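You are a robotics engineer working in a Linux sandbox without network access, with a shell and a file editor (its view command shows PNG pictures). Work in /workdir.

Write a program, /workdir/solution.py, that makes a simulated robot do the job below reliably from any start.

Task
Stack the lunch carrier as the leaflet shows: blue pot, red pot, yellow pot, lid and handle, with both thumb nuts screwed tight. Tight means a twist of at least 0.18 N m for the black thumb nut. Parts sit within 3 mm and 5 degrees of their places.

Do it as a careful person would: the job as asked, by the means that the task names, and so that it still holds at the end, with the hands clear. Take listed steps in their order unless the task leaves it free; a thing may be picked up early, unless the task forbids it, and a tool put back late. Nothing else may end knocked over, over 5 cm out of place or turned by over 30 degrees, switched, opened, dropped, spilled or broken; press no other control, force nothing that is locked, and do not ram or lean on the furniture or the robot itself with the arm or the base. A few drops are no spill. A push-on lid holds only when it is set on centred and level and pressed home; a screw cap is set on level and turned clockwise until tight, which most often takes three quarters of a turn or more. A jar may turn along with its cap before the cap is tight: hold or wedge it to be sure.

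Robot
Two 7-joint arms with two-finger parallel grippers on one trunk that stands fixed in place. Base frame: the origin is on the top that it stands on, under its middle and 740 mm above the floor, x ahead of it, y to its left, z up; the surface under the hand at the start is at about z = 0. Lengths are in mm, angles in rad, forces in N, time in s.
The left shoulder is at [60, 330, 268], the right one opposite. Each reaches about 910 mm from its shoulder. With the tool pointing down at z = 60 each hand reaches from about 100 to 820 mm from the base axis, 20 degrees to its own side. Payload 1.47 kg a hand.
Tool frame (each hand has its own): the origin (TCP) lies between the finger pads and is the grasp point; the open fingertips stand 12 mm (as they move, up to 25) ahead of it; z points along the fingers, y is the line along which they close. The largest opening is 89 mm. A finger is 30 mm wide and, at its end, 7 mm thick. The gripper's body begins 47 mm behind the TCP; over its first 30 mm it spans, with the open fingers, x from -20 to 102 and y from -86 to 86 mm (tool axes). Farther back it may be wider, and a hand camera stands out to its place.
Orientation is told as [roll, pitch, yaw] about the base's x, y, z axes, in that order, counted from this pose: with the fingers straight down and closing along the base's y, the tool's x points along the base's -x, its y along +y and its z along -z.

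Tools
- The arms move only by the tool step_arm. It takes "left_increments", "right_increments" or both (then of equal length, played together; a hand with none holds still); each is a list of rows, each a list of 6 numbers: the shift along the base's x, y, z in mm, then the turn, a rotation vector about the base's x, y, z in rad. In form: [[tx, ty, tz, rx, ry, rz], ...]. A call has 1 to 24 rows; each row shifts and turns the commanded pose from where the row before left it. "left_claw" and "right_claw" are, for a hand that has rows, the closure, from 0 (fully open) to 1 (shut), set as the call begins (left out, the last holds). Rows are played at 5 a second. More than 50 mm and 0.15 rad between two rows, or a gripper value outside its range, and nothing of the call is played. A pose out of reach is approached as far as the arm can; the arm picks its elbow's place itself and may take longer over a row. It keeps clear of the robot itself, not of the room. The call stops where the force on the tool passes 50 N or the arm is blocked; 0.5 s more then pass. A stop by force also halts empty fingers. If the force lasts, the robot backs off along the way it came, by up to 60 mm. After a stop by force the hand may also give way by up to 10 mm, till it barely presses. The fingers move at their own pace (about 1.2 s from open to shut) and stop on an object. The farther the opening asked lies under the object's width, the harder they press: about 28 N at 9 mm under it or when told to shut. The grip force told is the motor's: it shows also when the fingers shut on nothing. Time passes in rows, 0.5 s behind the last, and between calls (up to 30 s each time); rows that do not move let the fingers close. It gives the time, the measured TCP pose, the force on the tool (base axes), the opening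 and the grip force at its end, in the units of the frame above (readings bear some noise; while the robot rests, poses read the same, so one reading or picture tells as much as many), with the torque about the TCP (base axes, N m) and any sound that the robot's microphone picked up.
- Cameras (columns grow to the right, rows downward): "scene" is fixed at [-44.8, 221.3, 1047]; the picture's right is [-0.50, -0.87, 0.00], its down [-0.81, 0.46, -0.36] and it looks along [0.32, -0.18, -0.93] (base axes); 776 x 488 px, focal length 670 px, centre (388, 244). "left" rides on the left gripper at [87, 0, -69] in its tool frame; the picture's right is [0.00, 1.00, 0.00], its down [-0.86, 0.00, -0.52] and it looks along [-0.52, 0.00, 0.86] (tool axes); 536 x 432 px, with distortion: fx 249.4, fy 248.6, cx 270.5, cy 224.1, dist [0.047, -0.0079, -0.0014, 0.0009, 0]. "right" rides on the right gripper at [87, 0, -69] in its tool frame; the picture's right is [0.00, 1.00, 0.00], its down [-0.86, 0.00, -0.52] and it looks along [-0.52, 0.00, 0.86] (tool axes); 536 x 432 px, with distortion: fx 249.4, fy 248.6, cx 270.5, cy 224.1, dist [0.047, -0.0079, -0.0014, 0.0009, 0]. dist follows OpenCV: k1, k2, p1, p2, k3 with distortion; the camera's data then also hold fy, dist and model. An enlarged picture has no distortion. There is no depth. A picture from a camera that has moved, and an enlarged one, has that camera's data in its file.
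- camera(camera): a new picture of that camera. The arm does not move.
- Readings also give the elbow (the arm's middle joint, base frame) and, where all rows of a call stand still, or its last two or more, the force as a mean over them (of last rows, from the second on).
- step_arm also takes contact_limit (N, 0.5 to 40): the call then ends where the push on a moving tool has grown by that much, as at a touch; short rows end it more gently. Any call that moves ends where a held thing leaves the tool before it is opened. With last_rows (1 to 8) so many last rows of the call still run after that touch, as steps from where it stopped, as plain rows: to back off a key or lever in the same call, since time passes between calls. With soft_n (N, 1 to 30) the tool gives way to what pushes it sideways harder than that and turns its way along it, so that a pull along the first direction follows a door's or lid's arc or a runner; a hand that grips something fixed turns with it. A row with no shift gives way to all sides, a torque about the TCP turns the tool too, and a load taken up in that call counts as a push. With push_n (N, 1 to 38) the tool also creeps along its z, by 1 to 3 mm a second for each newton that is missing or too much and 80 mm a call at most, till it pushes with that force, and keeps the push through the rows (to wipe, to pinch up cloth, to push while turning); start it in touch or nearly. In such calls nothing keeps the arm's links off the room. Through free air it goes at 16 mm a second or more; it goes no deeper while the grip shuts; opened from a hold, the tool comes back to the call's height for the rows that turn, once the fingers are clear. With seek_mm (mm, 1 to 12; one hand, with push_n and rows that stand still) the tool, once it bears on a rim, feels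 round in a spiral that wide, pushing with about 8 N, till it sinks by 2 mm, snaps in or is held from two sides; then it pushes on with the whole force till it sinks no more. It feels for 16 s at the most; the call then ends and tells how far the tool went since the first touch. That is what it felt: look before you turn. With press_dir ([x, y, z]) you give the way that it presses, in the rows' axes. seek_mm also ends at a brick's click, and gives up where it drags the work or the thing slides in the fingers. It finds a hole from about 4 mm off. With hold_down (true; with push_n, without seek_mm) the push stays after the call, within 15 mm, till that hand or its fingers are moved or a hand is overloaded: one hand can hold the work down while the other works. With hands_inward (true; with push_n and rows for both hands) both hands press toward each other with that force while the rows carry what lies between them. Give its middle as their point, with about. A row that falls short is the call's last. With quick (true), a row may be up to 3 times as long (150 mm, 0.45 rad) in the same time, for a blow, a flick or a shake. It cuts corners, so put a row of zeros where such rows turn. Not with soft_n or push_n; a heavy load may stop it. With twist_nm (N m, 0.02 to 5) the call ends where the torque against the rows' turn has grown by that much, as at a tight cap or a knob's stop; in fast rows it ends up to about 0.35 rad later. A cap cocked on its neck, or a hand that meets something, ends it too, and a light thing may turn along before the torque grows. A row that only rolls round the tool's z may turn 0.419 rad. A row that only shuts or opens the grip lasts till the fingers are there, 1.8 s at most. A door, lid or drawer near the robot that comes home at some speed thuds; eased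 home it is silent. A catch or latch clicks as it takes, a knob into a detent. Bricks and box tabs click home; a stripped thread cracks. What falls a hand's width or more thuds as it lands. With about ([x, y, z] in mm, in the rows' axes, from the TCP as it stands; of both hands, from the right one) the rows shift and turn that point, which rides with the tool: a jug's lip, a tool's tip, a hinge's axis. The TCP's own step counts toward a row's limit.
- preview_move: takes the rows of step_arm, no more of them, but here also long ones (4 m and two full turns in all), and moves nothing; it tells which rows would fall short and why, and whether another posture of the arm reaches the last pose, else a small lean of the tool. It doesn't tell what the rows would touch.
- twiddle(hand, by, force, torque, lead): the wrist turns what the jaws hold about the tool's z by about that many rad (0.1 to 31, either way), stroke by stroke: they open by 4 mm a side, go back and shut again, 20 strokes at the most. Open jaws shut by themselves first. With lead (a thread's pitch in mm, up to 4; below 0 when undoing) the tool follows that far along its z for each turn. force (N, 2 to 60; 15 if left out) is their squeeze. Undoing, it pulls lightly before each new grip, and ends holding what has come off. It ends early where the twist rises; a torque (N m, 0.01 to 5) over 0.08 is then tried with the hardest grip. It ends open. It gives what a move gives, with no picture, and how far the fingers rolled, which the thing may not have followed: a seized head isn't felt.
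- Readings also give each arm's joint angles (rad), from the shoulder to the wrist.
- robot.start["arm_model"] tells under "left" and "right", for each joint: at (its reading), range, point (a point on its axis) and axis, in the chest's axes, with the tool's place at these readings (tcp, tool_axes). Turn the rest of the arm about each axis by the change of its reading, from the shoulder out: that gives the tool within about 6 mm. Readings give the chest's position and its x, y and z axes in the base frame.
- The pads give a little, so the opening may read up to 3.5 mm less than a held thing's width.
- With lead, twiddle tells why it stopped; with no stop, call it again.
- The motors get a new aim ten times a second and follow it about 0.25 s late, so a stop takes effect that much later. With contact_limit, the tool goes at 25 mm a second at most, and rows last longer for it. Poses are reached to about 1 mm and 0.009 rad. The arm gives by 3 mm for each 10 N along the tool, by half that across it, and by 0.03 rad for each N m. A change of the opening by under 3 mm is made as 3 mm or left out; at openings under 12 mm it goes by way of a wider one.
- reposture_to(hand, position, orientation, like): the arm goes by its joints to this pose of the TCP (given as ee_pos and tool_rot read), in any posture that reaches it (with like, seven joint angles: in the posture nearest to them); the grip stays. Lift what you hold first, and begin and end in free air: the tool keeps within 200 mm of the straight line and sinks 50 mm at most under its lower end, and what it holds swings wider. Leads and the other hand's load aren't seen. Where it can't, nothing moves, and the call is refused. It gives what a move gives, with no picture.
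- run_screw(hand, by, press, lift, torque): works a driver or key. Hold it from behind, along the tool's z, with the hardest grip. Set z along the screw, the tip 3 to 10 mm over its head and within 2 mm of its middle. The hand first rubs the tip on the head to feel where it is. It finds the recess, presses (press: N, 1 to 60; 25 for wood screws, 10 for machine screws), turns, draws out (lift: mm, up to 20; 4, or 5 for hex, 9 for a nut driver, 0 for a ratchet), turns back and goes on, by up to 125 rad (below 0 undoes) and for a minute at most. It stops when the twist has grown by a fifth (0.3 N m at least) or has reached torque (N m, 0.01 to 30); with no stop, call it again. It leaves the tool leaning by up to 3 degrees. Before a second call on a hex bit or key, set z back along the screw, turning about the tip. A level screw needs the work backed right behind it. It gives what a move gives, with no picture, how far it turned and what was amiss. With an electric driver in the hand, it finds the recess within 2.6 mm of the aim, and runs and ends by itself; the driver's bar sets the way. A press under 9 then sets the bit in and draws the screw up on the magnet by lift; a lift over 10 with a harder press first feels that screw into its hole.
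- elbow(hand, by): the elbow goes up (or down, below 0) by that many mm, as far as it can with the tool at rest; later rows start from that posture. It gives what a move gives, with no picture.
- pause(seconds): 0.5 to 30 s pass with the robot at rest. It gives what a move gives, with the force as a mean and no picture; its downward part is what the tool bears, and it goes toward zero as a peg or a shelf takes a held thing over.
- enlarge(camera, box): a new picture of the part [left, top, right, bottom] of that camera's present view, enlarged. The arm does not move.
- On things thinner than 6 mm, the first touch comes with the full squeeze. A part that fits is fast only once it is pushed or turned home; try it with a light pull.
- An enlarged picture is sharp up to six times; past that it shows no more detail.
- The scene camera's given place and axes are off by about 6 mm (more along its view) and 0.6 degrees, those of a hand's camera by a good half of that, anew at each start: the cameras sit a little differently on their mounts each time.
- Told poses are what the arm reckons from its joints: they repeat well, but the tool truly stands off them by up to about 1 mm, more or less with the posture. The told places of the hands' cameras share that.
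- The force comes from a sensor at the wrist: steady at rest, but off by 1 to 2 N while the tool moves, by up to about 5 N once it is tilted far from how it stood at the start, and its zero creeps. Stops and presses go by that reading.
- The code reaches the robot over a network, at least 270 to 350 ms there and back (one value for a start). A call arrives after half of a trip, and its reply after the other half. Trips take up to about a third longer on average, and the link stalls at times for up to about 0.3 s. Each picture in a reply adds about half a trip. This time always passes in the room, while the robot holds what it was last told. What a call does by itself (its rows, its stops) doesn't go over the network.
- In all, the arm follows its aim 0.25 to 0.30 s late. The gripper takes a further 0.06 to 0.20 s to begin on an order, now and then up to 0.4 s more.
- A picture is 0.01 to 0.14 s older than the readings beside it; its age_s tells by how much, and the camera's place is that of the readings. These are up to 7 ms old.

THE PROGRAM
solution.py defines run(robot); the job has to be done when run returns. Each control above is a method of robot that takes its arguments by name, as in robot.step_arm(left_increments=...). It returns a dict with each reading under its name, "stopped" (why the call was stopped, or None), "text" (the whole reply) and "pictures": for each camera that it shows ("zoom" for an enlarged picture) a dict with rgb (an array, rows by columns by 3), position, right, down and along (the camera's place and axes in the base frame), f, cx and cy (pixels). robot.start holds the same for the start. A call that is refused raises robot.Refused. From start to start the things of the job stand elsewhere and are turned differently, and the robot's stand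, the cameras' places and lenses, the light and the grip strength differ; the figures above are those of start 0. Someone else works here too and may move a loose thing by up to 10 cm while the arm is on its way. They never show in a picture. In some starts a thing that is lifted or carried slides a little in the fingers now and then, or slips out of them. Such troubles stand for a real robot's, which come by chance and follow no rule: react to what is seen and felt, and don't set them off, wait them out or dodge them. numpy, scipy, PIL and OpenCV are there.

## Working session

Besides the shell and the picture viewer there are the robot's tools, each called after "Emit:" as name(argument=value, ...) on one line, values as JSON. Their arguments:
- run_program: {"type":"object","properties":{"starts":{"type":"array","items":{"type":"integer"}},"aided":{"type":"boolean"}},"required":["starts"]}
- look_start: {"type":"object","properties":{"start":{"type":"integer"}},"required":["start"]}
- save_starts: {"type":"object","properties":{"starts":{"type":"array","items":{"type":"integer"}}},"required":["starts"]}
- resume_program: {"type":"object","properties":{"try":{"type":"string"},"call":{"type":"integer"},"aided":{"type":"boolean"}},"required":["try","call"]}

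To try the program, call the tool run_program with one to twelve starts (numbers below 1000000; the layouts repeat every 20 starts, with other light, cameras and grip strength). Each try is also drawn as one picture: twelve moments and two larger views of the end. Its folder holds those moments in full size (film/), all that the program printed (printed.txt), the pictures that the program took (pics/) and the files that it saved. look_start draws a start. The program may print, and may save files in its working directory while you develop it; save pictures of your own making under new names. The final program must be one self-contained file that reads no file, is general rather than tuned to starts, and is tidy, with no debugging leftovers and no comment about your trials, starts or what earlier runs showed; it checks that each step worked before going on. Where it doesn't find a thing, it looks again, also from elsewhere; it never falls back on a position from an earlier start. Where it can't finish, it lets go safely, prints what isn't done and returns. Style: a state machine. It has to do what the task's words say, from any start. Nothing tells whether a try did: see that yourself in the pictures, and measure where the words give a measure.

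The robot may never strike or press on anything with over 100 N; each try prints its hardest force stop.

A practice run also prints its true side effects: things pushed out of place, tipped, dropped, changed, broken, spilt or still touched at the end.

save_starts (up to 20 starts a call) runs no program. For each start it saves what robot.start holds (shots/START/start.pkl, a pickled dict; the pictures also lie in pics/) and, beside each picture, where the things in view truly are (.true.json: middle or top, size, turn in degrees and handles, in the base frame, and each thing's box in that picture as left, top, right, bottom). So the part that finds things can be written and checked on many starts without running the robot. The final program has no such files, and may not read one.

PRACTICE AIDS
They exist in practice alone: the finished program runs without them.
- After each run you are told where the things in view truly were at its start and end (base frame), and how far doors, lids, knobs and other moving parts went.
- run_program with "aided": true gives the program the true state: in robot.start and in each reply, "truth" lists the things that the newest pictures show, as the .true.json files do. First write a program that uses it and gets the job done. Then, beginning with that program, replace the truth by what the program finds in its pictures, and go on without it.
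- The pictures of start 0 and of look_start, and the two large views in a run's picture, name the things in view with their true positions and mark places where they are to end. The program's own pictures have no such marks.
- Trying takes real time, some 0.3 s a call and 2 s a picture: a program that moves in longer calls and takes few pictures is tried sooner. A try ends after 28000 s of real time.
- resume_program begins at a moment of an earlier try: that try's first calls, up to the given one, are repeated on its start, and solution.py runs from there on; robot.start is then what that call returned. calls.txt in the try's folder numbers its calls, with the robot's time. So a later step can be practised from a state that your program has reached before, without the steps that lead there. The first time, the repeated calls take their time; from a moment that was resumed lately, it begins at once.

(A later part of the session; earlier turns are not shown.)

```bash
cd /workdir && ls && cat dev/build.sh && wc -l src/* && cat tmp/ed.py && cat src/f_job.py
```

```text
__pycache__
dev
pics
runs
shots
solution.py
src
start0
tmp
#!/bin/bash
# build.sh [extra files...]  -> solution.py ; no args = clean
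cd /workdir; cat src/[a-z]_*.py > dev/lib.py; cat dev/lib.py "$@" > solution.py; python -m py_compile solution.py
   86 src/a_geometry.py
  219 src/b_shapes.py
  252 src/c_vision.py
  233 src/d_arm.py
  148 src/e_parts.py
  653 src/f_job.py
 1591 total
def sub(path,old,new,count=1):
    s=open('/workdir/src/'+path).read()
    assert s.count(old)==count,(path,old[:60],s.count(old))
    open('/workdir/src/'+path,'w').write(s.replace(old,new))
# -------------------------------------------------------------------------------------- job

Lookout = namedtuple("Lookout", "hand x y yaw")
TRAY_LOOKOUT = Lookout("right", 380, -140, 0.0)
LOOKOUTS = [Lookout("left", 370, 150, 0.0), Lookout("left", 350, 430, 0.3), TRAY_LOOKOUT, Lookout("right", 190, -170, 0.0)]
SPARE_LOOKOUTS = [Lookout("right", 330, 40, 0.0), Lookout("right", 360, -380, -0.8),
                  Lookout("left", 220, 130, 0.0), Lookout("left", 330, 600, 1.3)]
SHARED_SPOTS = list(product((280, 310, 340), (-150, -110, -70)))
WIDE_BOX = (70, 0, 466, 320)
MOST_SETBACKS = 12
LOBE = math.tau / 10
STROKE, MOST_STROKES = 2 * LOBE, 70
THREAD_PITCH = 1.0
GIVE = 0.12  # mm for each N of side force
NUT_GRIP, NUT_CLEAR = 29.0, 37.0


class Job:
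    """The state machine. Each state is a method that gives the next one, or None at the end."""

    def __init__(self, robot):
        self.robot = robot
        self.arms = {name: Arm(robot, name) for name in ("left", "right")}
        self.arm = self.arms["right"]
        self.stacked = []
        self.seen, self.fixtures = {}, {"trunk": (rigid(), TRUNK)}
        self.visits = Counter()
        self.frame = None
        self.kind = self.part.kind
        self.place = self.grasp = self.held = self.seat = None
        self.setbacks = self.strokes = 0
        self.failed_grasps = []
        self.borne = 0.0

    @property
    def part(self):
        return PARTS[len(self.stacked)]

    @property
    def upright(self):
        return self.kind is self.part.kind

    @property
    def pace(self):
        return BRISK if self.held is None else LADEN

    def run(self):
        state = self.search
        while state:
            try:
                state = state()
            except (Setback, self.robot.Refused) as trouble:
                print(f"{self.part.name}: {trouble}")
                state = self.retry(self.recover)

    def retry(self, state):
        """The state to try again from, unless this part has taken too many tries."""
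        self.setbacks += 1
        if self.setbacks < MOST_SETBACKS:
            return state
        return self.give_up if self.setbacks < MOST_SETBACKS + 2 else None

    # Moving

    def go(self, *waypoints, step=None, **options):
        if not self.arm.move(*waypoints, step=step or self.pace, **options):
            raise Setback("the hand did not get where it was to go")

    def use(self, arm):
        if arm is not self.arm:
            self.arm.park(self.pace)
            self.arm = arm
        return arm

    def let_go(self):
        arm = self.arm
        arm.grip(self.kind.width + 14)
        self.held = None
        arm.move(behind(arm.pose, 25), step=8)
        arm.move(arm.withdrawn())

    def release(self):
        """The tool's pose over a spot when the held part stands on it; a pot rights itself in the fingers."""
        if self.grasp.release is not None:
            return self.grasp.release
        pose, tips = inverse(self.held), (0, 0, fingertip(self.kind.width))
        return pinned(self.grasp.pose, tips, apply(pose, tips)) if self.kind is POTS else pose

    def clear_height(self):
        """How high the tool has to be for the held part to pass over the rods."""
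        lowest = apply(self.arm.pose @ self.held, self.kind.shape.edges[:, :3])[:, 2].min()
        return self.arm.pose[2, 3] - lowest + ROD_TOP + 40

    def way_down(self, spot):
        """Waypoints that bring the held part to just over a spot."""
        goal = spot @ self.release()
        return self.arm.route(rigid(z=25) @ goal, self.clear_height() * (apart(goal, self.arm.pose) > 30))

    def set_down(self):
        """Let the held part down on its place till it bears, and let go."""
        arm, goal = self.arm, self.place @ self.release()
        self.go(*self.way_down(self.place))
        arm.move(rigid(z=-15) @ goal, step=1.5, contact_limit=5 if self.kind is POTS else 2.5)
        if arm.pose[2, 3] > goal[2, 3] + 10:
            raise Setback("something is in the way of setting it down")
        self.let_go()

    # Looking

    def view_from(self, lookout):
        arm = self.use(self.arms[lookout.hand])
        yaw = lookout.yaw + arm.side * 0.7 * (self.setbacks % 3)
        arm.move(*arm.route(arm.viewpoint((lookout.x, lookout.y, 0), yaw, 0.35, 420)), opening=WIDEST)
        return arm.picture(WIDE_BOX)

    def survey(self, lookout):
        """Note what shows from a lookout; gives the sightings of the next part."""
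        view, found, wanted = self.view_from(lookout), {}, self.part.kind
        self.visits[lookout] += 1
        kinds = {part.kind for part in PARTS[len(self.stacked):]} - {NUTS}
        for kind in [*kinds, *[TOPPLED_HANDLES] * (wanted is HANDLES)]:
            for fit in sightings(kind.shape, view, TRAY_FLOOR):
                found.setdefault(name_of(kind, view, fit), []).append(Sighting(kind, fit.pose))
        nuts = [Sighting(NUTS, fit.pose) for fit in sightings(NUT, view, TRAY_FLOOR / 2) if fit.score > 0.37]
        found["nut"] = self.sight_nuts(view, [nut.pose for nut in nuts]) if wanted is NUTS else nuts
        if self.setbacks and wanted is not NUTS and self.part.name not in found:
            found[self.part.name] = self.sight_askew(view)
        if self.frame is None:
            self.sight_carrier(view)
        if wanted in (HANDLES, NUTS) and lookout is TRAY_LOOKOUT:
            self.fixtures.update({"tray": (fit.pose, TRAY_RIM) for fit in sightings(TRAY, view, 0)[:1] if fit.score > 0.42})
        if found.get("handle"):
            self.fixtures.setdefault("pegs", (found["handle"][0].pose, HANDLE_PEGS))
        self.seen.update({name: things for name, things in found.items() if name and things})
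        return found.get(self.part.name)

    def sight_askew(self, view):
        """Enlarge where the next part was, or might be, and seek it there at any tilt."""
        guesses = [seen for seen in self.seen.get(self.part.name, ()) if view.shows(seen.pose[None, :3, 3])[0]]
        for kind in [self.part.kind, *[TOPPLED_HANDLES] * (self.part.kind is HANDLES)]:
            guesses += [Sighting(kind, fit.pose) for fit in sightings(kind.shape, view, TRAY_FLOOR)[:1]
                        if weakest_side(kind.shape, view, fit.pose) > 0.12]
        for kind, guess in guesses:
            enlarged = self.look_at(kind.shape, guess, 35)
            fit = track(kind.shape, enlarged, guess)
            if name_of(kind, enlarged, fit) == self.part.name:
                return [Sighting(kind, fit.pose)]
        return []

    def sight_nuts(self, view, places):
        """Enlarge these places and the dark spots of a view, to see if they are nuts and which way up."""
        for x, y, _ in spots(view, 14, 6):
            if all(apart(place, rigid(x, y)) > 18 for place in places):
                places.append(rigid(x, y, TRAY_FLOOR / 2))
        nuts = []
        for place in places:
            nut = nut_at(self.look_at(NUT, place, 16), place)
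            if nut and all(apart(nut.pose, other.pose) > 10 for other in nuts):
                nuts.append(nut)
        return [nut for nut in nuts if nut.kind is NUTS or self.shows_again(nut.pose)]

    def shows_again(self, place):
        """Whether a nut shows at the same place from another side, as a print on the leaflet would not."""
        self.view_from(Lookout(self.arm.name, *place[:2, 3], 0.0))
        nut = nut_at(self.look_at(NUT, place, 16), place)
        return nut is not None and apart(nut.pose, place) < 7

    def sight_carrier(self, view):
        fits = [fit for fit in sightings(carrier_shape(self.stacked), view, 0) if fit.score > 0.34]
        if fits:
            self.frame = fits[0].pose if self.frame is None else min(
                (fits[0].pose @ rigid(rz=yaw) for yaw in HALF_TURNS),
                key=lambda pose: abs(wrap(yaw_of(pose) - yaw_of(self.frame))))
        return bool(fits)

    def measure_carrier(self, shape, views, off, blockers=(), guess=None):
        """Fit the carrier, which stands on the table about so far from its last known place."""
        guess = at_height(levelled(self.frame if guess is None else guess), 0.5)
        return measure(shape, views, guess, FRAME.standing(off, 0.6), blockers)

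    def look_at(self, shape, pose, margin=12.0):
        return self.arm.look(apply(pose, shape.edges[:, :3]), margin)

    def past_load(self, view):
        view.blockers.append((self.arm.pose @ self.held, self.kind.shape.solids))
        return view

    def measure_hold(self):
        """Find how the part lies in the fingers; gives how far it has slid."""
        arm, shape = self.arm, self.kind.shape
        if not arm.holds(self.kind):
            raise Setback("it has slipped out of the fingers")
        guess = arm.pose @ self.held
        fit = track(shape, self.look_at(shape, guess, 8), guess)
        if fit.score < 0.35:
            raise Setback("it does not show in the fingers")
        self.held = inverse(arm.pose) @ fit.pose
        return length(apply(fit.pose, shape.top[:, :3]) - apply(guess, shape.top[:, :3]), axis=1).max()

    def holds_well(self):
        """Whether the part is deep enough in the fingers, and about upright."""
        grip = apply(self.held, [*self.grasp.pose[:2, 3] * (self.kind is POTS), self.kind.top])
        return fingertip(self.arm.opening) - grip[2] > 6 and tilt_of(self.held) < 0.24

    def is_seated(self, pose):
        place = inverse(self.frame @ self.part.seat) @ pose
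        return length(place[:2, 3]) < 2.8 and abs(place[2, 3]) < 2.2 and tilt_of(place) < 0.05

    def holes_on_rods(self, pose):
        """Those of the two holes of a pot or the handle that have a rod in them."""
        holes = np.array([(side * ROD_X, 0, self.kind.entry) for side in SIDES])
        x, y, z = apply(inverse(self.frame) @ pose, holes).T
        return holes[(np.hypot(abs(x) - ROD_X, y) < 7) & (z < ROD_TOP) & (self.kind in (POTS, HANDLES))]

    def examine(self):
        """A close look at the part before it is taken; None if it is not about where it was seen."""
        kind, shape = self.kind, self.kind.shape
        view = self.look_at(shape, self.place)
        if self.part.kind is NUTS:
            return nut_at(view, self.place)
        fit = measure(shape, [view], self.place, shape.standing(3))
        if fit.score < 0.55:
            fit = max(fit, track(shape, view, self.place), key=lambda fit: fit.score)
        return Sighting(kind, fit.pose) if name_of(kind, view, fit) == self.part.name else None

    def measure_nut(self, off):
        """The pose of the nut on its rod, if it is so far from its last known place."""
        guess = levelled(self.place)
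        fit = measure(NUT, [self.look_at(NUT, guess)], guess, np.array([2, 2, off, 0.01, 0.01, 0.25]))
        if fit.score < 0.42:
            raise Setback("it is not on the rod")
        return fit.pose

    # Planning

    def serves(self, arm):
        """Whether a hand can bring the part over its seat."""
        return arm.stretch(tool_pose(at_height(self.frame @ self.part.seat, ROD_TOP + 100)[:3, 3], 0)) < 0

    def hands_for(self, place):
        """Both hands, the better first: it keeps clear of the other arm, can stack the part, is on its side."""
        def drawbacks(arm):
            crowded = any(other.distance(place) < 270 for other in self.arms.values() if other is not arm)
            return crowded, self.upright and not self.serves(arm), arm.side * (self.frame - place)[1, 3]

        return sorted(self.arms.values(), key=drawbacks)

    def obstacles(self):
        """What is known to stand on the table, but for the part that is being fetched."""
        things = [(self.frame, carrier_shape(self.stacked).solids), *self.fixtures.values()]
        for name in {part.name for part in PARTS[len(self.stacked):]}:
            things += [(pose, kind.shape.solids) for kind, pose in self.seen.get(name, ()) if apart(pose, self.place) > 20]
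        return things

    def cost(self, pose, opening, obstacles):
        """A pose is the better, the easier on the arm, the nearer to the robot and the clearer of things."""
        points = apply(pose, hand_points(opening))
        gap = clearance(points, obstacles)
        return self.arm.strain(pose) + points[:, 0].max() / 25 + 1.5 * max(0.0, 9 - gap) ** 2

    def best_seat(self, held):
        """The cost and the seat, among those that differ by a turn, that suit a hold best."""
        yaws, swings = ALL_ROUND if self.kind is LIDS else HALF_TURNS, [0.0]
        if self.kind is NUTS:
            yaws, swings = np.subtract(HALF_TURNS, yaw_of(inverse(held) @ FINGERS_DOWN)), [STROKE / 2, -STROKE / 2]
        seats = [self.part.seat @ rigid(rz=yaw) for yaw in yaws]
        costs = [max(self.cost(self.frame @ seat @ rigid(rz=swing) @ inverse(held), self.kind.width, [])
                     for swing in swings) for seat in seats]
        return min(costs), seats[np.argmin(costs)]

    def best_grasp(self):
        """The cheapest grasp that the arm can reach, unlike those that have failed; None if it reaches none."""
        arm, obstacles, grasps = self.arm, self.obstacles(), self.kind.grasps
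        goals = [self.place @ grasp.pose for grasp in grasps]
        costs = np.array([grasp.penalty + self.cost(goal, grasp.opening, obstacles) for grasp, goal in zip(grasps, goals)])
        if self.kind in (POTS, HANDLES):
            costs += [self.best_seat(inverse(grasp.pose))[0] for grasp in grasps]
        failed = [bad for bad in self.failed_grasps if apart(bad, self.place) < 25 + self.kind.shape.reach]
        costs += [60 * len(failed) * (grasp.opening > 0) for grasp in grasps]
        for _ in range(24):
            unlike = [[length(increment(goal, bad) / (8, 8, 4, 0.15, 0.15, 0.4)) for bad in failed] for goal in goals]
            best = np.argmin(costs + 150 * np.exp(-np.square(unlike)).sum(1))
            if arm.reaches(*arm.way_in(goals[best]), goals[best], *arm.way_out(goals[best])):
                return grasps[best]
            failed.append(goals[best])
        return None

    def over_seat(self, gap):
        """The tool's pose that holds the part over its seat, so far short of the rods' tips."""
        return self.frame @ at_height(self.seat, ROD_TOP + gap - self.kind.entry) @ inverse(self.held)

    def beside_seat(self):
        """Poses from which the carrier shows past the held part."""
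< truncated lines 319-366 >
...not arm.calibrated:
            return self.calibrate
        self.go(*arm.way_in(self.place @ self.grasp.pose), opening=self.grasp.opening)
        seen = self.examine()
        if seen is None:
            raise Setback("it is not where it was")
        as_planned = seen.kind is self.kind and is_near(self.place, seen.pose, 12, 0.25)
        self.kind, self.place = seen
        if not as_planned:
            return self.retry(self.approach)
        return self.pick if self.grasp.opening else self.slide

    def slide(self):
        """Press on a nut that the fingers can't get round, and draw it out into the open."""
        arm, goal, obstacles = self.arm, self.place @ self.grasp.pose, self.obstacles()

        def merit(shift):
            path = np.vstack([apply(rigid(*part * shift) @ self.place, NUT.edges[:, :3]) for part in (0.3, 0.6, 1)])
            return min(15, clearance(path, obstacles)) - length(path[-1, :2] - np.mean(SHARED_SPOTS, 0)) / 20

        shift = max((apply(rigid(rz=yaw), (55, 0, 0)) for yaw in ALL_ROUND), key=merit)
        goal = rigid(*-0.09 * shift) @ goal
        self.go(rigid(z=12) @ goal)
        arm.move(rigid(z=-6) @ goal, step=1.5, contact_limit=3)
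        arm.move(rigid(*shift) @ arm.pose, step=4, push_n=4, press_dir=DOWN)
        arm.move(rigid(z=20) @ arm.pose, step=8)
        arm.move(arm.withdrawn())
        self.seen["nut"], self.failed_grasps = [Sighting(self.kind, rigid(*shift) @ self.place)], []
        return self.retry(self.search)

    def pick(self):
        arm, goal = self.arm, self.place @ self.grasp.pose
        self.failed_grasps.append(goal)
        self.go(behind(goal, 28))
        arm.move(goal, step=3, contact_limit=3)
        if length(increment(arm.pose, goal)[:3]) > 3:
            raise Setback("the fingers met something")
        arm.grip(0)
        if not arm.holds(self.kind):
            raise Setback("the fingers missed it")
        self.failed_grasps.pop()
        self.held = inverse(arm.pose) @ self.place
        holes = self.holes_on_rods(self.place)
        if len(holes):
            pivot = holes.mean(0)
            self.go(pinned(levelled(self.place), pivot, apply(self.place, pivot)) @ inverse(self.held), step=2)
        if len(holes) == 2:
            return self.lower
        *lift, clear = arm.way_out(arm.pose)
        self.go(*lift, step=8)
        if self.upright:
            self.measure_hold()
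        if self.part.kind is NUTS or not self.upright:
            self.go(clear)
        return self.aim if self.upright else self.put_down

    def put_down(self):
        """Set the part down to take it anew: where it stood, or on a free spot that both hands reach."""
        arm, name, release = self.arm, self.part.name, self.release()
        obstacles = [*self.obstacles(), (self.place, self.kind.shape.solids)]
        outline = self.part.kind.shape.edges[:, :3] * (1, 1, 0)
        spots = sorted((rigid(x, y, TRAY_FLOOR, rz=yaw) for x, y in SHARED_SPOTS for yaw in ALL_ROUND[::3]),
                       key=lambda spot: self.cost(spot @ release, self.kind.width + 14, obstacles)
                       + max(0.0, 45 - clearance(apply(spot, outline), obstacles)))
        if self.kind in (POTS, LIDS) and self.serves(arm):
            spots[:0] = [self.seen[name][0].pose @ rigid(rz=yaw) for yaw in HALF_TURNS]
        self.place = next((spot for spot in spots[:30] if arm.reaches(*self.way_down(spot), spot @ release)), spots[0])
        self.set_down()
        self.seen[name] = [Sighting(self.kind, self.place)]
        return self.retry(self.approach if self.upright else self.search)

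    # States: stacking it

    def aim(self):
        """Measure the rods and the held part with the same camera, and bring them into line."""
        arm, views, carrier = self.arm, [], carrier_shape(self.stacked)
        if not (self.serves(arm) and self.holds_well()):
            return self.put_down
        arm.straighten(may_tip=self.kind is NUTS)
        self.seat = self.best_seat(self.held)[1]
        for pose in self.beside_seat():
            self.go(*arm.route(pose, self.clear_height()))
            views.append(self.past_load(self.look_at(FRAME, self.frame, 15)))
        if not arm.holds(self.kind):
            raise Setback("it has slipped out of the fingers")
        fit = self.measure_carrier(carrier, views, 5)
        worst = min(assess(carrier, [view], fit.pose).score for view in views)
        if worst < 0.3 or not is_near(self.frame, fit.pose, 20, 0.12):
            return self.seek_carrier
        self.frame = fit.pose
        self.go(*arm.route(self.over_seat(35), 0))
        self.measure_hold()
        if not self.holds_well():
            return self.put_down
        views.append(self.past_load(self.look_at(FRAME, self.frame, 15)))
        if assess(carrier, views[-1:], self.frame, tolerance=1.0).score < 0.2:
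            return self.seek_carrier
        shape, blockers = FRAME, [(self.frame @ part.seat, part.kind.shape.solids) for part in self.stacked]
        if self.kind is LIDS:
            shape, blockers = carrier, []
        self.frame = self.measure_carrier(shape, views, 1.5, blockers).pose
        for _ in range(3):
            self.go(self.over_seat(8), step=10)
            slid = self.measure_hold()
            if not self.holds_well():
                return self.put_down
            if slid < 2 or self.kind in (LIDS, NUTS):
                break
        arm.home_in(self.over_seat(8))
        return self.start_nut if self.kind is NUTS else self.lower if self.kind is LIDS else self.thread

    def seek_carrier(self):
        """Look round with a free hand for a carrier that has been moved."""
        worker, (x, y) = self.arm, self.frame[:2, 3]
        scout = next(arm for arm in self.arms.values() if (arm is worker) == (self.held is None))
        for ahead, left in ((0, 0), (-70, 70), (-70, -70), (70, 0)):
            if self.sight_carrier(self.view_from(Lookout(scout.name, x + ahead, y + left, 0.0))):
                break
        self.use(worker)
        raise Setback("the carrier is not where it was")

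    def thread(self):
        """Ease the part's two holes over the rods' tips."""
        if not self.arm.move(self.over_seat(-6), step=1.5, contact_limit=3):
            raise Setback("it met a rod's tip")
        return self.lower

    def lower(self):
        """Let the part down till it bears, and see that it is in its seat."""
        arm = self.arm
        for _ in range(4):
            goal = self.frame @ self.seat @ inverse(self.held)
            arm.move(at_height(goal, arm.pose[2, 3] + 1), step=2)
            if arm.pose[2, 3] < goal[2, 3] + 12 or arm.move(rigid(z=10) @ goal, step=5, contact_limit=5):
                arm.move(rigid(z=-6) @ goal, step=1.5, contact_limit=4)
            self.measure_hold()
            if self.is_seated(arm.pose @ self.held):
                self.let_go()
                return self.inspect
        raise Setback("it does not go down into its seat")

    def inspect(self):
        """With the hand clear, see whether the part is in its seat."""
        arm, shape = self.arm, self.kind.shape
        guess = self.frame @ self.seat
        arm.move(*arm.route(arm.viewpoint(apply(guess, shape.centre), yaw_of(arm.pose @ FINGERS_DOWN), 0.2,
                                          340 - guess[2, 3]), 0), opening=WIDEST)
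        view = self.look_at(shape, guess, 20)
        fit = track(shape, view, guess)
        seated = self.is_seated(fit.pose)
        if name_of(self.kind, view, fit, expected=seated) != self.part.name:
            raise Setback("it is not on the carrier")
        if seated:
            return self.advance
        self.place = fit.pose
        return self.retry(self.approach)

    def advance(self):
        self.stacked.append(self.part)
        self.setbacks = self.strokes = 0
        self.seat, self.failed_grasps, self.borne = None, [], 0.0
        if len(self.stacked) == len(PARTS):
            self.arm.park()
            print("The carrier is stacked and both nuts are tight.")
            return None
        self.kind = self.part.kind
        return self.inspect_nut if self.part is PARTS[-1] else self.search

    # States: the nuts

    def nut_is_on_rod(self):
        nut = self.arm.pose @ self.held
        return self.kind is NUTS and nut[2, 3] < ROD_TOP - 2.5 and apart(nut, self.frame @ self.part.seat) < 20

    def start_nut(self):
        """Slip the nut over the rod's tip, down to where its thread begins."""
        arm = self.arm
        for limit in (3, 7):
            if (arm.pose @ self.held)[2, 3] > ROD_TOP - 5:
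                arm.move(self.over_seat(-12), step=1.5, contact_limit=limit)
        if (arm.pose @ self.held)[2, 3] > ROD_TOP - 1.5:
            arm.play([STILL] * 3, push_n=5, seek_mm=3, press_dir=DOWN)
        self.measure_hold()
        if not self.nut_is_on_rod():
            raise Setback("it did not go onto the rod")
        self.held, self.place = None, levelled(arm.pose @ self.held)
        arm.grip(NUT_CLEAR)
        self.seat = self.part.seat @ rigid(rz=yaw_of(inverse(self.frame) @ arm.pose @ FINGERS_DOWN))
        return self.screw

    def round_nut(self, turn=0.0):
        """The tool's pose round the nut on its rod, with the fingers either side of the handle."""
        return tool_pose(apply(self.place, [0, 0, NUT_GRIP]), yaw_of(self.frame @ self.seat) + turn)

    def follow_nut(self):
        nut = self.measure_nut(3)
        x, y = (nut if apart(nut, self.arm.pose) > 1.3 else self.arm.pose)[:2, 3]
        self.place = rigid(x, y, nut[2, 3], rz=yaw_of(nut))
        if self.strokes > MOST_STROKES:
            raise Setback("it does not run down its thread")

    def screw(self):
        """Run the nut down by one turn, or till it begins to bear.

        Fingers that turn it off its axis drag the carrier along, so the side force
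        at the end of each stroke is used to centre the next.
        """
        arm = self.arm
        self.follow_nut()
        self.go(self.round_nut(STROKE / 2), step=3)
        for _ in range(round(math.tau / STROKE)):
            self.strokes += 1
            rest, along_pads = arm.force, arm.pose[:2, 0]
            if not arm.roll(STROKE, 5, opening=0, twist_nm=0.15):
                arm.grip(NUT_CLEAR)
                return self.tighten
            drag = np.eye(2) - np.outer(arm.pose[:2, 0], along_pads)
            off_centre = np.linalg.solve(drag, GIVE * (arm.force - rest)[:2])
            arm.roll(-STROKE, 3, opening=NUT_CLEAR, shift=off_centre.clip(-1.5, 1.5))
        self.place = rigid(z=-THREAD_PITCH) @ self.place
        return self.screw

    def tighten(self):
        """Take the nut between its lobes and turn on in shrinking steps, till three readings show the twist."""
        arm, goal = self.arm, self.part.twist
        self.follow_nut()
        self.strokes += 1
        swing = (yaw_of(self.place) - yaw_of(self.frame @ self.seat)) % LOBE
        self.go(self.round_nut(swing), step=3)
        rest, twists, strained, step, self.borne = arm.twist, [0.0] * 2, 0.0, 0.02, 0.0
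        arm.grip(0)
        while self.borne < goal and strained < 0.3:
            if swing < -STROKE / 2:
                arm.grip(NUT_CLEAR)
                return self.tighten if self.borne > SNUG / 2 else self.screw
            arm.roll(step, 2)
            twists.append(arm.twist - rest)
            self.borne = sorted(twists)[-3]
            swing, strained = swing - step, strained + step * (twists[-1] > TIGHT_ENOUGH)
            step = float(np.interp(twists[-1] - goal, [-0.16, -0.06, 0, 0.04], [0.15, 0.1, 0.05, 0.015]))
        self.let_go()
        return self.inspect_nut

    def inspect_nut(self):
        """With the hand clear, see how the nut sits and if the carrier has turned along with it."""
        self.place = self.frame @ self.part.seat
        arm = self.use(self.arm if self.serves(self.arm) else self.hands_for(self.place)[0])
        self.seat = self.best_seat(inverse(tool_pose((0, 0, NUT_GRIP), 0)))[1]
        self.go(*arm.route(arm.drawn_in(behind(self.round_nut(), 90)), 250), opening=WIDEST)
        carrier = carrier_shape(self.stacked)
        view = self.look_at(carrier, self.frame, 25)
        guesses = [self.place @ rigid(rz=-turn) @ inverse(self.part.seat) for turn in np.arange(0, 0.5, 0.03)]
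        guess = max(guesses, key=lambda pose: assess(carrier, [view], pose, tolerance=1.5).score)
        fit = self.measure_carrier(carrier, [view], 5, guess=guess)
        if fit.score < 0.26:
            return self.seek_carrier
        turned_along = wrap(yaw_of(self.frame) - yaw_of(fit.pose)) > 0.15
        self.frame = fit.pose
        self.place = self.frame @ self.part.seat @ rigid(z=3)
        self.place = self.measure_nut(4)
        if self.borne < min(self.part.twist, TIGHT_ENOUGH if turned_along else TIGHT):
            return self.take_nut
        if self.place[2, 3] > self.part.seat[2, 3] + 3:
            raise Setback("it is stuck above the handle")
        return self.advance

    def take_nut(self):
        """Bring the open fingers down round the nut on its rod."""
        self.go(behind(self.round_nut(), 22), opening=NUT_CLEAR)
        self.place = self.measure_nut(2)
        self.arm.home_in(behind(self.round_nut(), 22))
        self.go(self.round_nut(), step=3, contact_limit=3)
        return self.tighten

    # States: after a setback

    def recover(self):
        """Lift what is still held and aim it anew; else let go and see where the part is."""
        arm = self.arm
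        if self.held is not None and arm.holds(self.kind) and not self.nut_is_on_rod():
            upward = arm.drawn_in(at_height(arm.pose, max(arm.pose[2, 3], self.clear_height())))
            arm.move(upward if self.kind in (POTS, LIDS, HANDLES) else arm.withdrawn(), step=8)
            if not self.upright:
                return self.put_down
            self.measure_hold()
            return self.aim
        self.let_go()
        arm.straighten(may_tip=True)
        self.kind, self.borne = self.part.kind, 0.0
        return self.search if self.seat is None else self.inspect_once

    def inspect_once(self):
        """See whether the part is on the carrier; if not, it has to be sought again."""
        try:
            return self.inspect_nut() if self.kind is NUTS else self.inspect()
        except Setback:
            return self.search

    def give_up(self):
        """Set down what is held, clear the hands and tell what is left to do."""
        print("Not done:", ", ".join(part.task for part in PARTS[len(self.stacked):]))
        with suppress(Setback):
            if self.held is not None and self.arm.holds(self.kind):
                self.set_down()
        if self.held is not None and self.arm.holds(self.kind):
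            self.arm.move(at_height(self.arm.pose, 0), step=3, contact_limit=3)
        self.let_go()
        self.arm.park()
        return None


def run(robot):
    Job(robot).run()
```

```bash
cd /workdir && sed -n 315,370p src/f_job.py; cat src/d_arm.py
```

```text
    def calibrate(self):
        """Learn how this hand's camera sits, from views all round the part."""
        arm, shape, views, shifts = self.arm, self.kind.shape, [], []
        for turn, pitch, distance in ((0.5, 0.4, 290), (1.7, -0.1, 235), (2.9, 0.4, 235), (4.2, 0.0, 290)):
            yaw = arm.azimuth(self.place) + arm.side * turn
            arm.move(*arm.route(arm.viewpoint(apply(self.place, shape.centre), yaw, pitch, distance), 250))
            views.append(self.look_at(shape, self.place, 20))
            shifts.append((arm.camera() - views[-1].camera)[:3, 3])
        pose, error = calibrate(shape, views, self.place)
        for view in views:
            view.camera = view.camera @ error
        if min(assess(shape, [view], pose).score for view in views) < 0.35:
            raise Setback("it is not where it was")
        arm.mount_error, arm.camera_shift, arm.calibrated = error, rigid(*np.mean(shifts, 0)), True
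        self.place = arm.camera_shift @ pose
        return self.approach

    def approach(self):
        """Choose the hand and the grasp, go over the part and take a close look at it."""
        for arm in self.hands_for(self.place):
            self.use(arm).straighten(may_tip=True)
            self.grasp = self.best_grasp()
            if self.grasp:
                break
        else:
            raise Setback("it is out of reach")
        if not arm.calibrated:
            return self.calibrate
        self.go(*arm.way_in(self.place @ self.grasp.pose), opening=self.grasp.opening)
        seen = self.examine()
        if seen is None:
            raise Setback("it is not where it was")
        as_planned = seen.kind is self.kind and is_near(self.place, seen.pose, 12, 0.25)
        self.kind, self.place = seen
        if not as_planned:
            return self.retry(self.approach)
        return self.pick if self.grasp.opening else self.slide

    def slide(self):
        """Press on a nut that the fingers can't get round, and draw it out into the open."""
        arm, goal, obstacles = self.arm, self.place @ self.grasp.pose, self.obstacles()

        def merit(shift):
            path = np.vstack([apply(rigid(*part * shift) @ self.place, NUT.edges[:, :3]) for part in (0.3, 0.6, 1)])
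            return min(15, clearance(path, obstacles)) - length(path[-1, :2] - np.mean(SHARED_SPOTS, 0)) / 20

        shift = max((apply(rigid(rz=yaw), (55, 0, 0)) for yaw in ALL_ROUND), key=merit)
        goal = rigid(*-0.09 * shift) @ goal
        self.go(rigid(z=12) @ goal)
        arm.move(rigid(z=-6) @ goal, step=1.5, contact_limit=3)
        arm.move(rigid(*shift) @ arm.pose, step=4, push_n=4, press_dir=DOWN)
        arm.move(rigid(z=20) @ arm.pose, step=8)
        arm.move(arm.withdrawn())
        self.seen["nut"], self.failed_grasps = [Sighting(self.kind, rigid(*shift) @ self.place)], []
        return self.retry(self.search)

# ------------------------------------------------------------------------------------- arms

CAMERA_MOUNT = np.array([[0, -0.8557, -0.5174, 86.9], [1, 0, 0, 0], [0, -0.5174, 0.8557, -70.0], [0, 0, 0, 1]])
WIDEST = 89.0
TRAVEL_HEIGHT, CLEAR_HEIGHT = 300.0, 225.0
BRISK, LADEN = 45.0, 24.0
STILL = [0.0] * 6
DOWN = [0, 0, -1]
EASY_POSTURE = [-0.5, -0.7, 0.0, 2.2, 0.0, 1.5, -2.0]


class Setback(Exception):
    """A step did not work out."""


def closure(opening):
    return float(np.clip(1 - opening / WIDEST, 0, 1))


def fingertip(opening):
    """How far the fingertips stand ahead of the TCP."""
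    return float(np.interp(opening, [0, 25, 50, 70, WIDEST], [25, 24.5, 22, 18, 12]))


def behind(pose, distance):
    """The tool's pose so far back along its fingers."""
    return pose @ rigid(z=-distance)


def hand_points(opening):
    """Points on the outside of the fingers, the gripper's body and its camera."""
    half, tip = opening / 2, fingertip(opening)
    points = [(x, side * (half + out), z) for side in SIDES for x in (-13, -6, 0, 6, 13)
              for out, z in ((0, tip), (7, tip), (9, tip - 15), (22, tip - 32), (42, -47))]
    body = [(x, y) for x in (45, 80, 118) for y in (-60, -30, 0, 30, 60)] + [(-60, 0), (-42, 42), (-42, -42)]
    return np.array(points + [(x, y, z) for x, y in body for z in range(-45, -300, -35) if x > 0 or z < -77])


def clearance(points, obstacles):
    """The least distance of points from obstacles, each a pose and its upright cylinders."""
    gaps = [np.inf]
    for pose, solids in obstacles:
        local, (x, y, radius, _, top) = apply(inverse(pose), points)[:, :, None], np.transpose(solids)
        gaps.append(np.maximum(np.hypot(local[:, 0] - x, local[:, 1] - y) - radius, local[:, 2] - top).min())
    return min(gaps)


class Arm:
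    """One arm with its gripper and its camera."""

    def __init__(self, robot, name):
        self.robot, self.name = robot, name
        self.side = 1 if name == "left" else -1
        model = robot.start["arm_model"][name]
        shoulder, elbow, wrist, flange = (np.array(model["point"][joint]) for joint in (0, 3, 4, 6))
        self.shoulder = shoulder + robot.start["chest position"]
        self.span = 0.97 * (length(elbow - shoulder) + length(wrist - elbow))
        fingers = (model["tcp"] - flange) / length(model["tcp"] - flange)
        self.wrist_back, self.wrist_aside = (model["tcp"] - wrist) @ fingers, length(np.cross(flange - wrist, fingers))
        lens = robot.start["pictures"][name]
        self.focal, self.centre = lens["f"], np.array([lens["cx"], lens["cy"]])
        self.frame_size = np.array(lens["rgb"].shape[1::-1])
        self.mount_error, self.camera_shift = np.eye(4), np.eye(4)
        self.calibrated = False
        self.take(robot.start)
        forward = apply(inverse(self.pose), lens["position"])[2] - CAMERA_MOUNT[2, 3]
        self.mount = CAMERA_MOUNT @ rigid(z=forward / CAMERA_MOUNT[2, 2])

    def take(self, reply):
        """Keep a reply's readings."""
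        roll, pitch, yaw = reply[f"{self.name}_tool_rot"]
        self.pose = rigid(*reply[f"{self.name}_ee_pos"], rz=yaw) @ rigid(ry=pitch) @ rigid(rx=roll) @ FINGERS_DOWN
        self.opening = reply[f"{self.name}_opening"]
        self.force, self.twist = np.array(reply[f"{self.name}_force"]), reply[f"{self.name}_ft_torque"][2]
        _, _, self.swivel, _, _, _, self.wrist = reply[f"{self.name}_joint angles"]
        return reply

    def azimuth(self, pose):
        x, y, _ = pose[:3, 3] - self.shoulder
        return math.atan2(y, x)

    def distance(self, pose):
        return length(pose[:2, 3] - self.shoulder[:2])

    def stretch(self, pose):
        """By how much a pose lies beyond the arm's easy reach."""
        x, y, z = apply(inverse(behind(pose, self.wrist_back)), self.shoulder)
        return math.hypot(math.hypot(x, y) - self.wrist_aside, z) - self.span

    def drawn_in(self, pose):
        """The pose, brought toward the shoulder till it is in reach."""
        for _ in range(3):
            pose = rigid(*(self.shoulder - pose[:3, 3])[:2] * max(0.0, self.stretch(pose)) / self.distance(pose)) @ pose
        return pose

    def wrist_at(self, pose):
        """About where the last joint stands at a pose; its range ends a little short of pi."""
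        return wrap(self.side * (yaw_of(pose @ FINGERS_DOWN) - self.azimuth(pose)) - math.pi)

    def strain(self, pose):
        """A cost for a pose near the end of the wrist's range, near the shoulder or far from it."""
        wrist, cramp = abs(self.wrist_at(pose)), 205 - self.distance(behind(pose, self.wrist_back))
        return wrist + 100 * max(0.0, wrist - 2.5) + max(0.0, cramp) + 3 * max(0.0, self.stretch(pose))

    def rows(self, waypoints, step, swing=0.14):
        """Rows along straight lines, turning the way round that the wrist's range allows."""
        rows, start = [], self.pose
        wrist = self.wrist + wrap(self.wrist_at(start) - self.wrist)
        for goal in waypoints:
            ends = [pose @ FINGERS_DOWN for pose in (start, goal)]
            yaws = [yaw_of(pose) for pose in ends]
            leans = [numbers(rigid(rz=-yaw) @ pose)[3:] for yaw, pose in zip(yaws, ends)]
            turn, sweep = wrap(yaws[1] - yaws[0]), self.azimuth(goal) - self.azimuth(start)
            if abs(wrist + self.side * (turn - sweep)) > math.pi + 0.25 and abs(turn) > 0.3:
                turn -= math.copysign(math.tau, turn)
            wrist += self.side * (turn - sweep)
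            shift, lean = goal[:3, 3] - start[:3, 3], leans[1] - leans[0]
            count = math.ceil(max(length(shift) / step, math.hypot(turn, length(lean)) / swing, 1))
            poses = [rigid(*(start[:3, 3] + part * shift), rz=yaws[0] + part * turn)
                     @ rigid(0, 0, 0, *(leans[0] + part * lean)) for part in np.linspace(0, 1, count + 1)]
            rows += [increment(a, b).tolist() for a, b in zip(poses, poses[1:])]
            start = goal
        return rows

    def play(self, rows, opening=None, **options):
        """Play rows; tells whether they ran to their end."""
        if opening is not None:
            options[f"{self.name}_claw"] = closure(opening)
        for first in range(0, len(rows), 24):
            reply = self.robot.step_arm(**{f"{self.name}_increments": rows[first:first + 24]}, **options)
            if self.take(reply)["stopped"]:
                return False
        return True

    def move(self, *waypoints, step=BRISK, opening=None, **options):
        """Go through the waypoints, gently once they lead down among the things; tells whether it got there."""
        rows = self.rows(waypoints, step)
        rises = np.array(rows)[:, 2]
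        wary = (self.pose[2, 3] + rises.cumsum() < CLEAR_HEIGHT) & (rises < 1) & (step >= LADEN)
        brisk = wary.argmax() if wary.any() else len(rows)
        return (self.play(rows[:brisk], opening, **options) and self.play(rows[brisk:], opening, contact_limit=8)
                and is_near(self.pose, waypoints[-1], 4.5, 0.035))

    def home_in(self, goal):
        """Go to a pose close by, making up for how far the tool lands beside it."""
        for _ in range(3):
            error = increment(self.pose, goal)
            if length(error[:2]) > 0.35 or length(error[3:]) > 0.006:
                self.move(goal, step=5)

    def reaches(self, *waypoints):
        rows = self.rows(waypoints, 150, 0.5)
        return "every row is in reach" in self.robot.preview_move(**{f"{self.name}_increments": rows})["text"]

    def roll(self, angle, rows, opening=None, shift=(0, 0), **options):
        """Turn the upright tool clockwise, as seen from above, after setting the fingers."""
        turn = (np.r_[shift, 0, 0, 0, -angle] / rows).tolist()
        return self.play([STILL] * (opening is not None) + [turn] * rows, opening, **options)

    def route(self, goal, height=TRAVEL_HEIGHT):
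        """Waypoints that lead to a pose over everything on the table."""
        return [self.drawn_in(at_height(pose, max(height, pose[2, 3]))) for pose in (self.pose, goal)] + [goal]

    def over(self, pose, height):
        """The pose at this height from which the hand comes down: along its fingers, unless they lean far."""
        rise = max(0.0, height - pose[2, 3])
        return self.drawn_in(at_height(behind(pose, rise if tilt_of(pose) < 0.6 else min(rise, 50)), pose[2, 3] + rise))

    def withdrawn(self):
        return self.over(self.pose, 250)

    def way_in(self, goal):
        """Waypoints that end a little short of a grasp, along the fingers."""
        return [*self.route(self.over(goal, TRAVEL_HEIGHT)), behind(goal, 50)]

    def way_out(self, goal):
        """Waypoints that lift a thing off its place and then clear of the table."""
        lifted = rigid(z=15) @ goal if tilt_of(goal) < 0.6 else behind(goal, 15)
        return [lifted, behind(lifted, 20), self.over(behind(lifted, 20), 250)]

    def park(self, step=BRISK):
        return self.move(*self.route(tool_pose((300, self.side * 480, 340), self.side * 1.5)), step=step)

    def straighten(self, may_tip):
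        """Undo a swing of the elbow, which would cut the reach short."""
        with suppress(self.robot.Refused):
            if abs(self.swivel) > 0.6:
                self.take(self.robot.elbow(hand=self.name, by=400))
            if abs(self.swivel) > 1.1 and may_tip and self.park():
                self.take(self.robot.reposture_to(hand=self.name, position=self.pose[:3, 3].tolist(), like=EASY_POSTURE,
                                                  orientation=[0.0, 0.0, yaw_of(self.pose @ FINGERS_DOWN)]))

    def grip(self, opening):
        self.play([STILL], opening)

    def holds(self, kind):
        return kind.width - kind.leeway - 4 < self.opening < kind.width + 4

    def finger_solids(self):
        """The fingers as cylinders that block the camera's sight, with their pose."""
        half, tip = self.opening / 2, fingertip(self.opening)
        solids = [(x, side * (half + 5.5), 6.0, -20, tip + 2) for side in SIDES for x in (-12, -6, 0, 6, 12)]
        solids += [(x, side * (half + 13), 12.0, -45, 8) for side in SIDES for x in (-9, 0, 9)]
        solids += [(0, side * (half / 2 + y), 18.0, -60, -22) for side in SIDES for y in (28, 42)]
        return self.pose, solids

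    def camera(self):
        return self.pose @ self.mount @ self.mount_error

    def viewpoint(self, target, yaw, pitch, distance):
        """The tool's pose from which the camera sees a point, just clear of the fingers."""
        sight = self.mount[:3, 3] + distance * np.array([-0.40, 0, 0.917])
        return self.drawn_in(rigid(*target) @ tool_pose((0, 0, 0), yaw, pitch) @ rigid(*-sight))

    def picture(self, box):
        """A view of a part of the camera's field, placed in the frame that the arm moves in."""
        picture = self.robot.enlarge(camera=self.name, box=[int(edge) for edge in box])["pictures"]["zoom"]
        told = np.eye(4)
        axes = np.c_[picture["right"], picture["down"], picture["along"]]
        told[:3, :3], told[:3, 3] = Rotation.from_matrix(axes).as_matrix(), picture["position"]
        return View(picture, self.camera_shift @ told @ self.mount_error, [self.finger_solids()])

    def look(self, points, margin=12.0):
        """A view that just takes in these points and a margin round them."""
        local = apply(inverse(self.camera()), points)
        depth = np.maximum(local[:, 2:], 20.0)
        low, high = (self.centre + self.focal * (local[:, :2] + side * margin) / depth for side in (-1, 1))
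        low, high = np.clip(low.min(0), 0, self.frame_size), np.clip(high.max(0), 0, self.frame_size)
        half = self.frame_size / 2 * np.clip(((high - low) / self.frame_size).max(), 1 / 6, 1)
        middle = np.clip((low + high) / 2, half, self.frame_size - half)
        return self.picture(np.r_[middle - half, middle + half])
```

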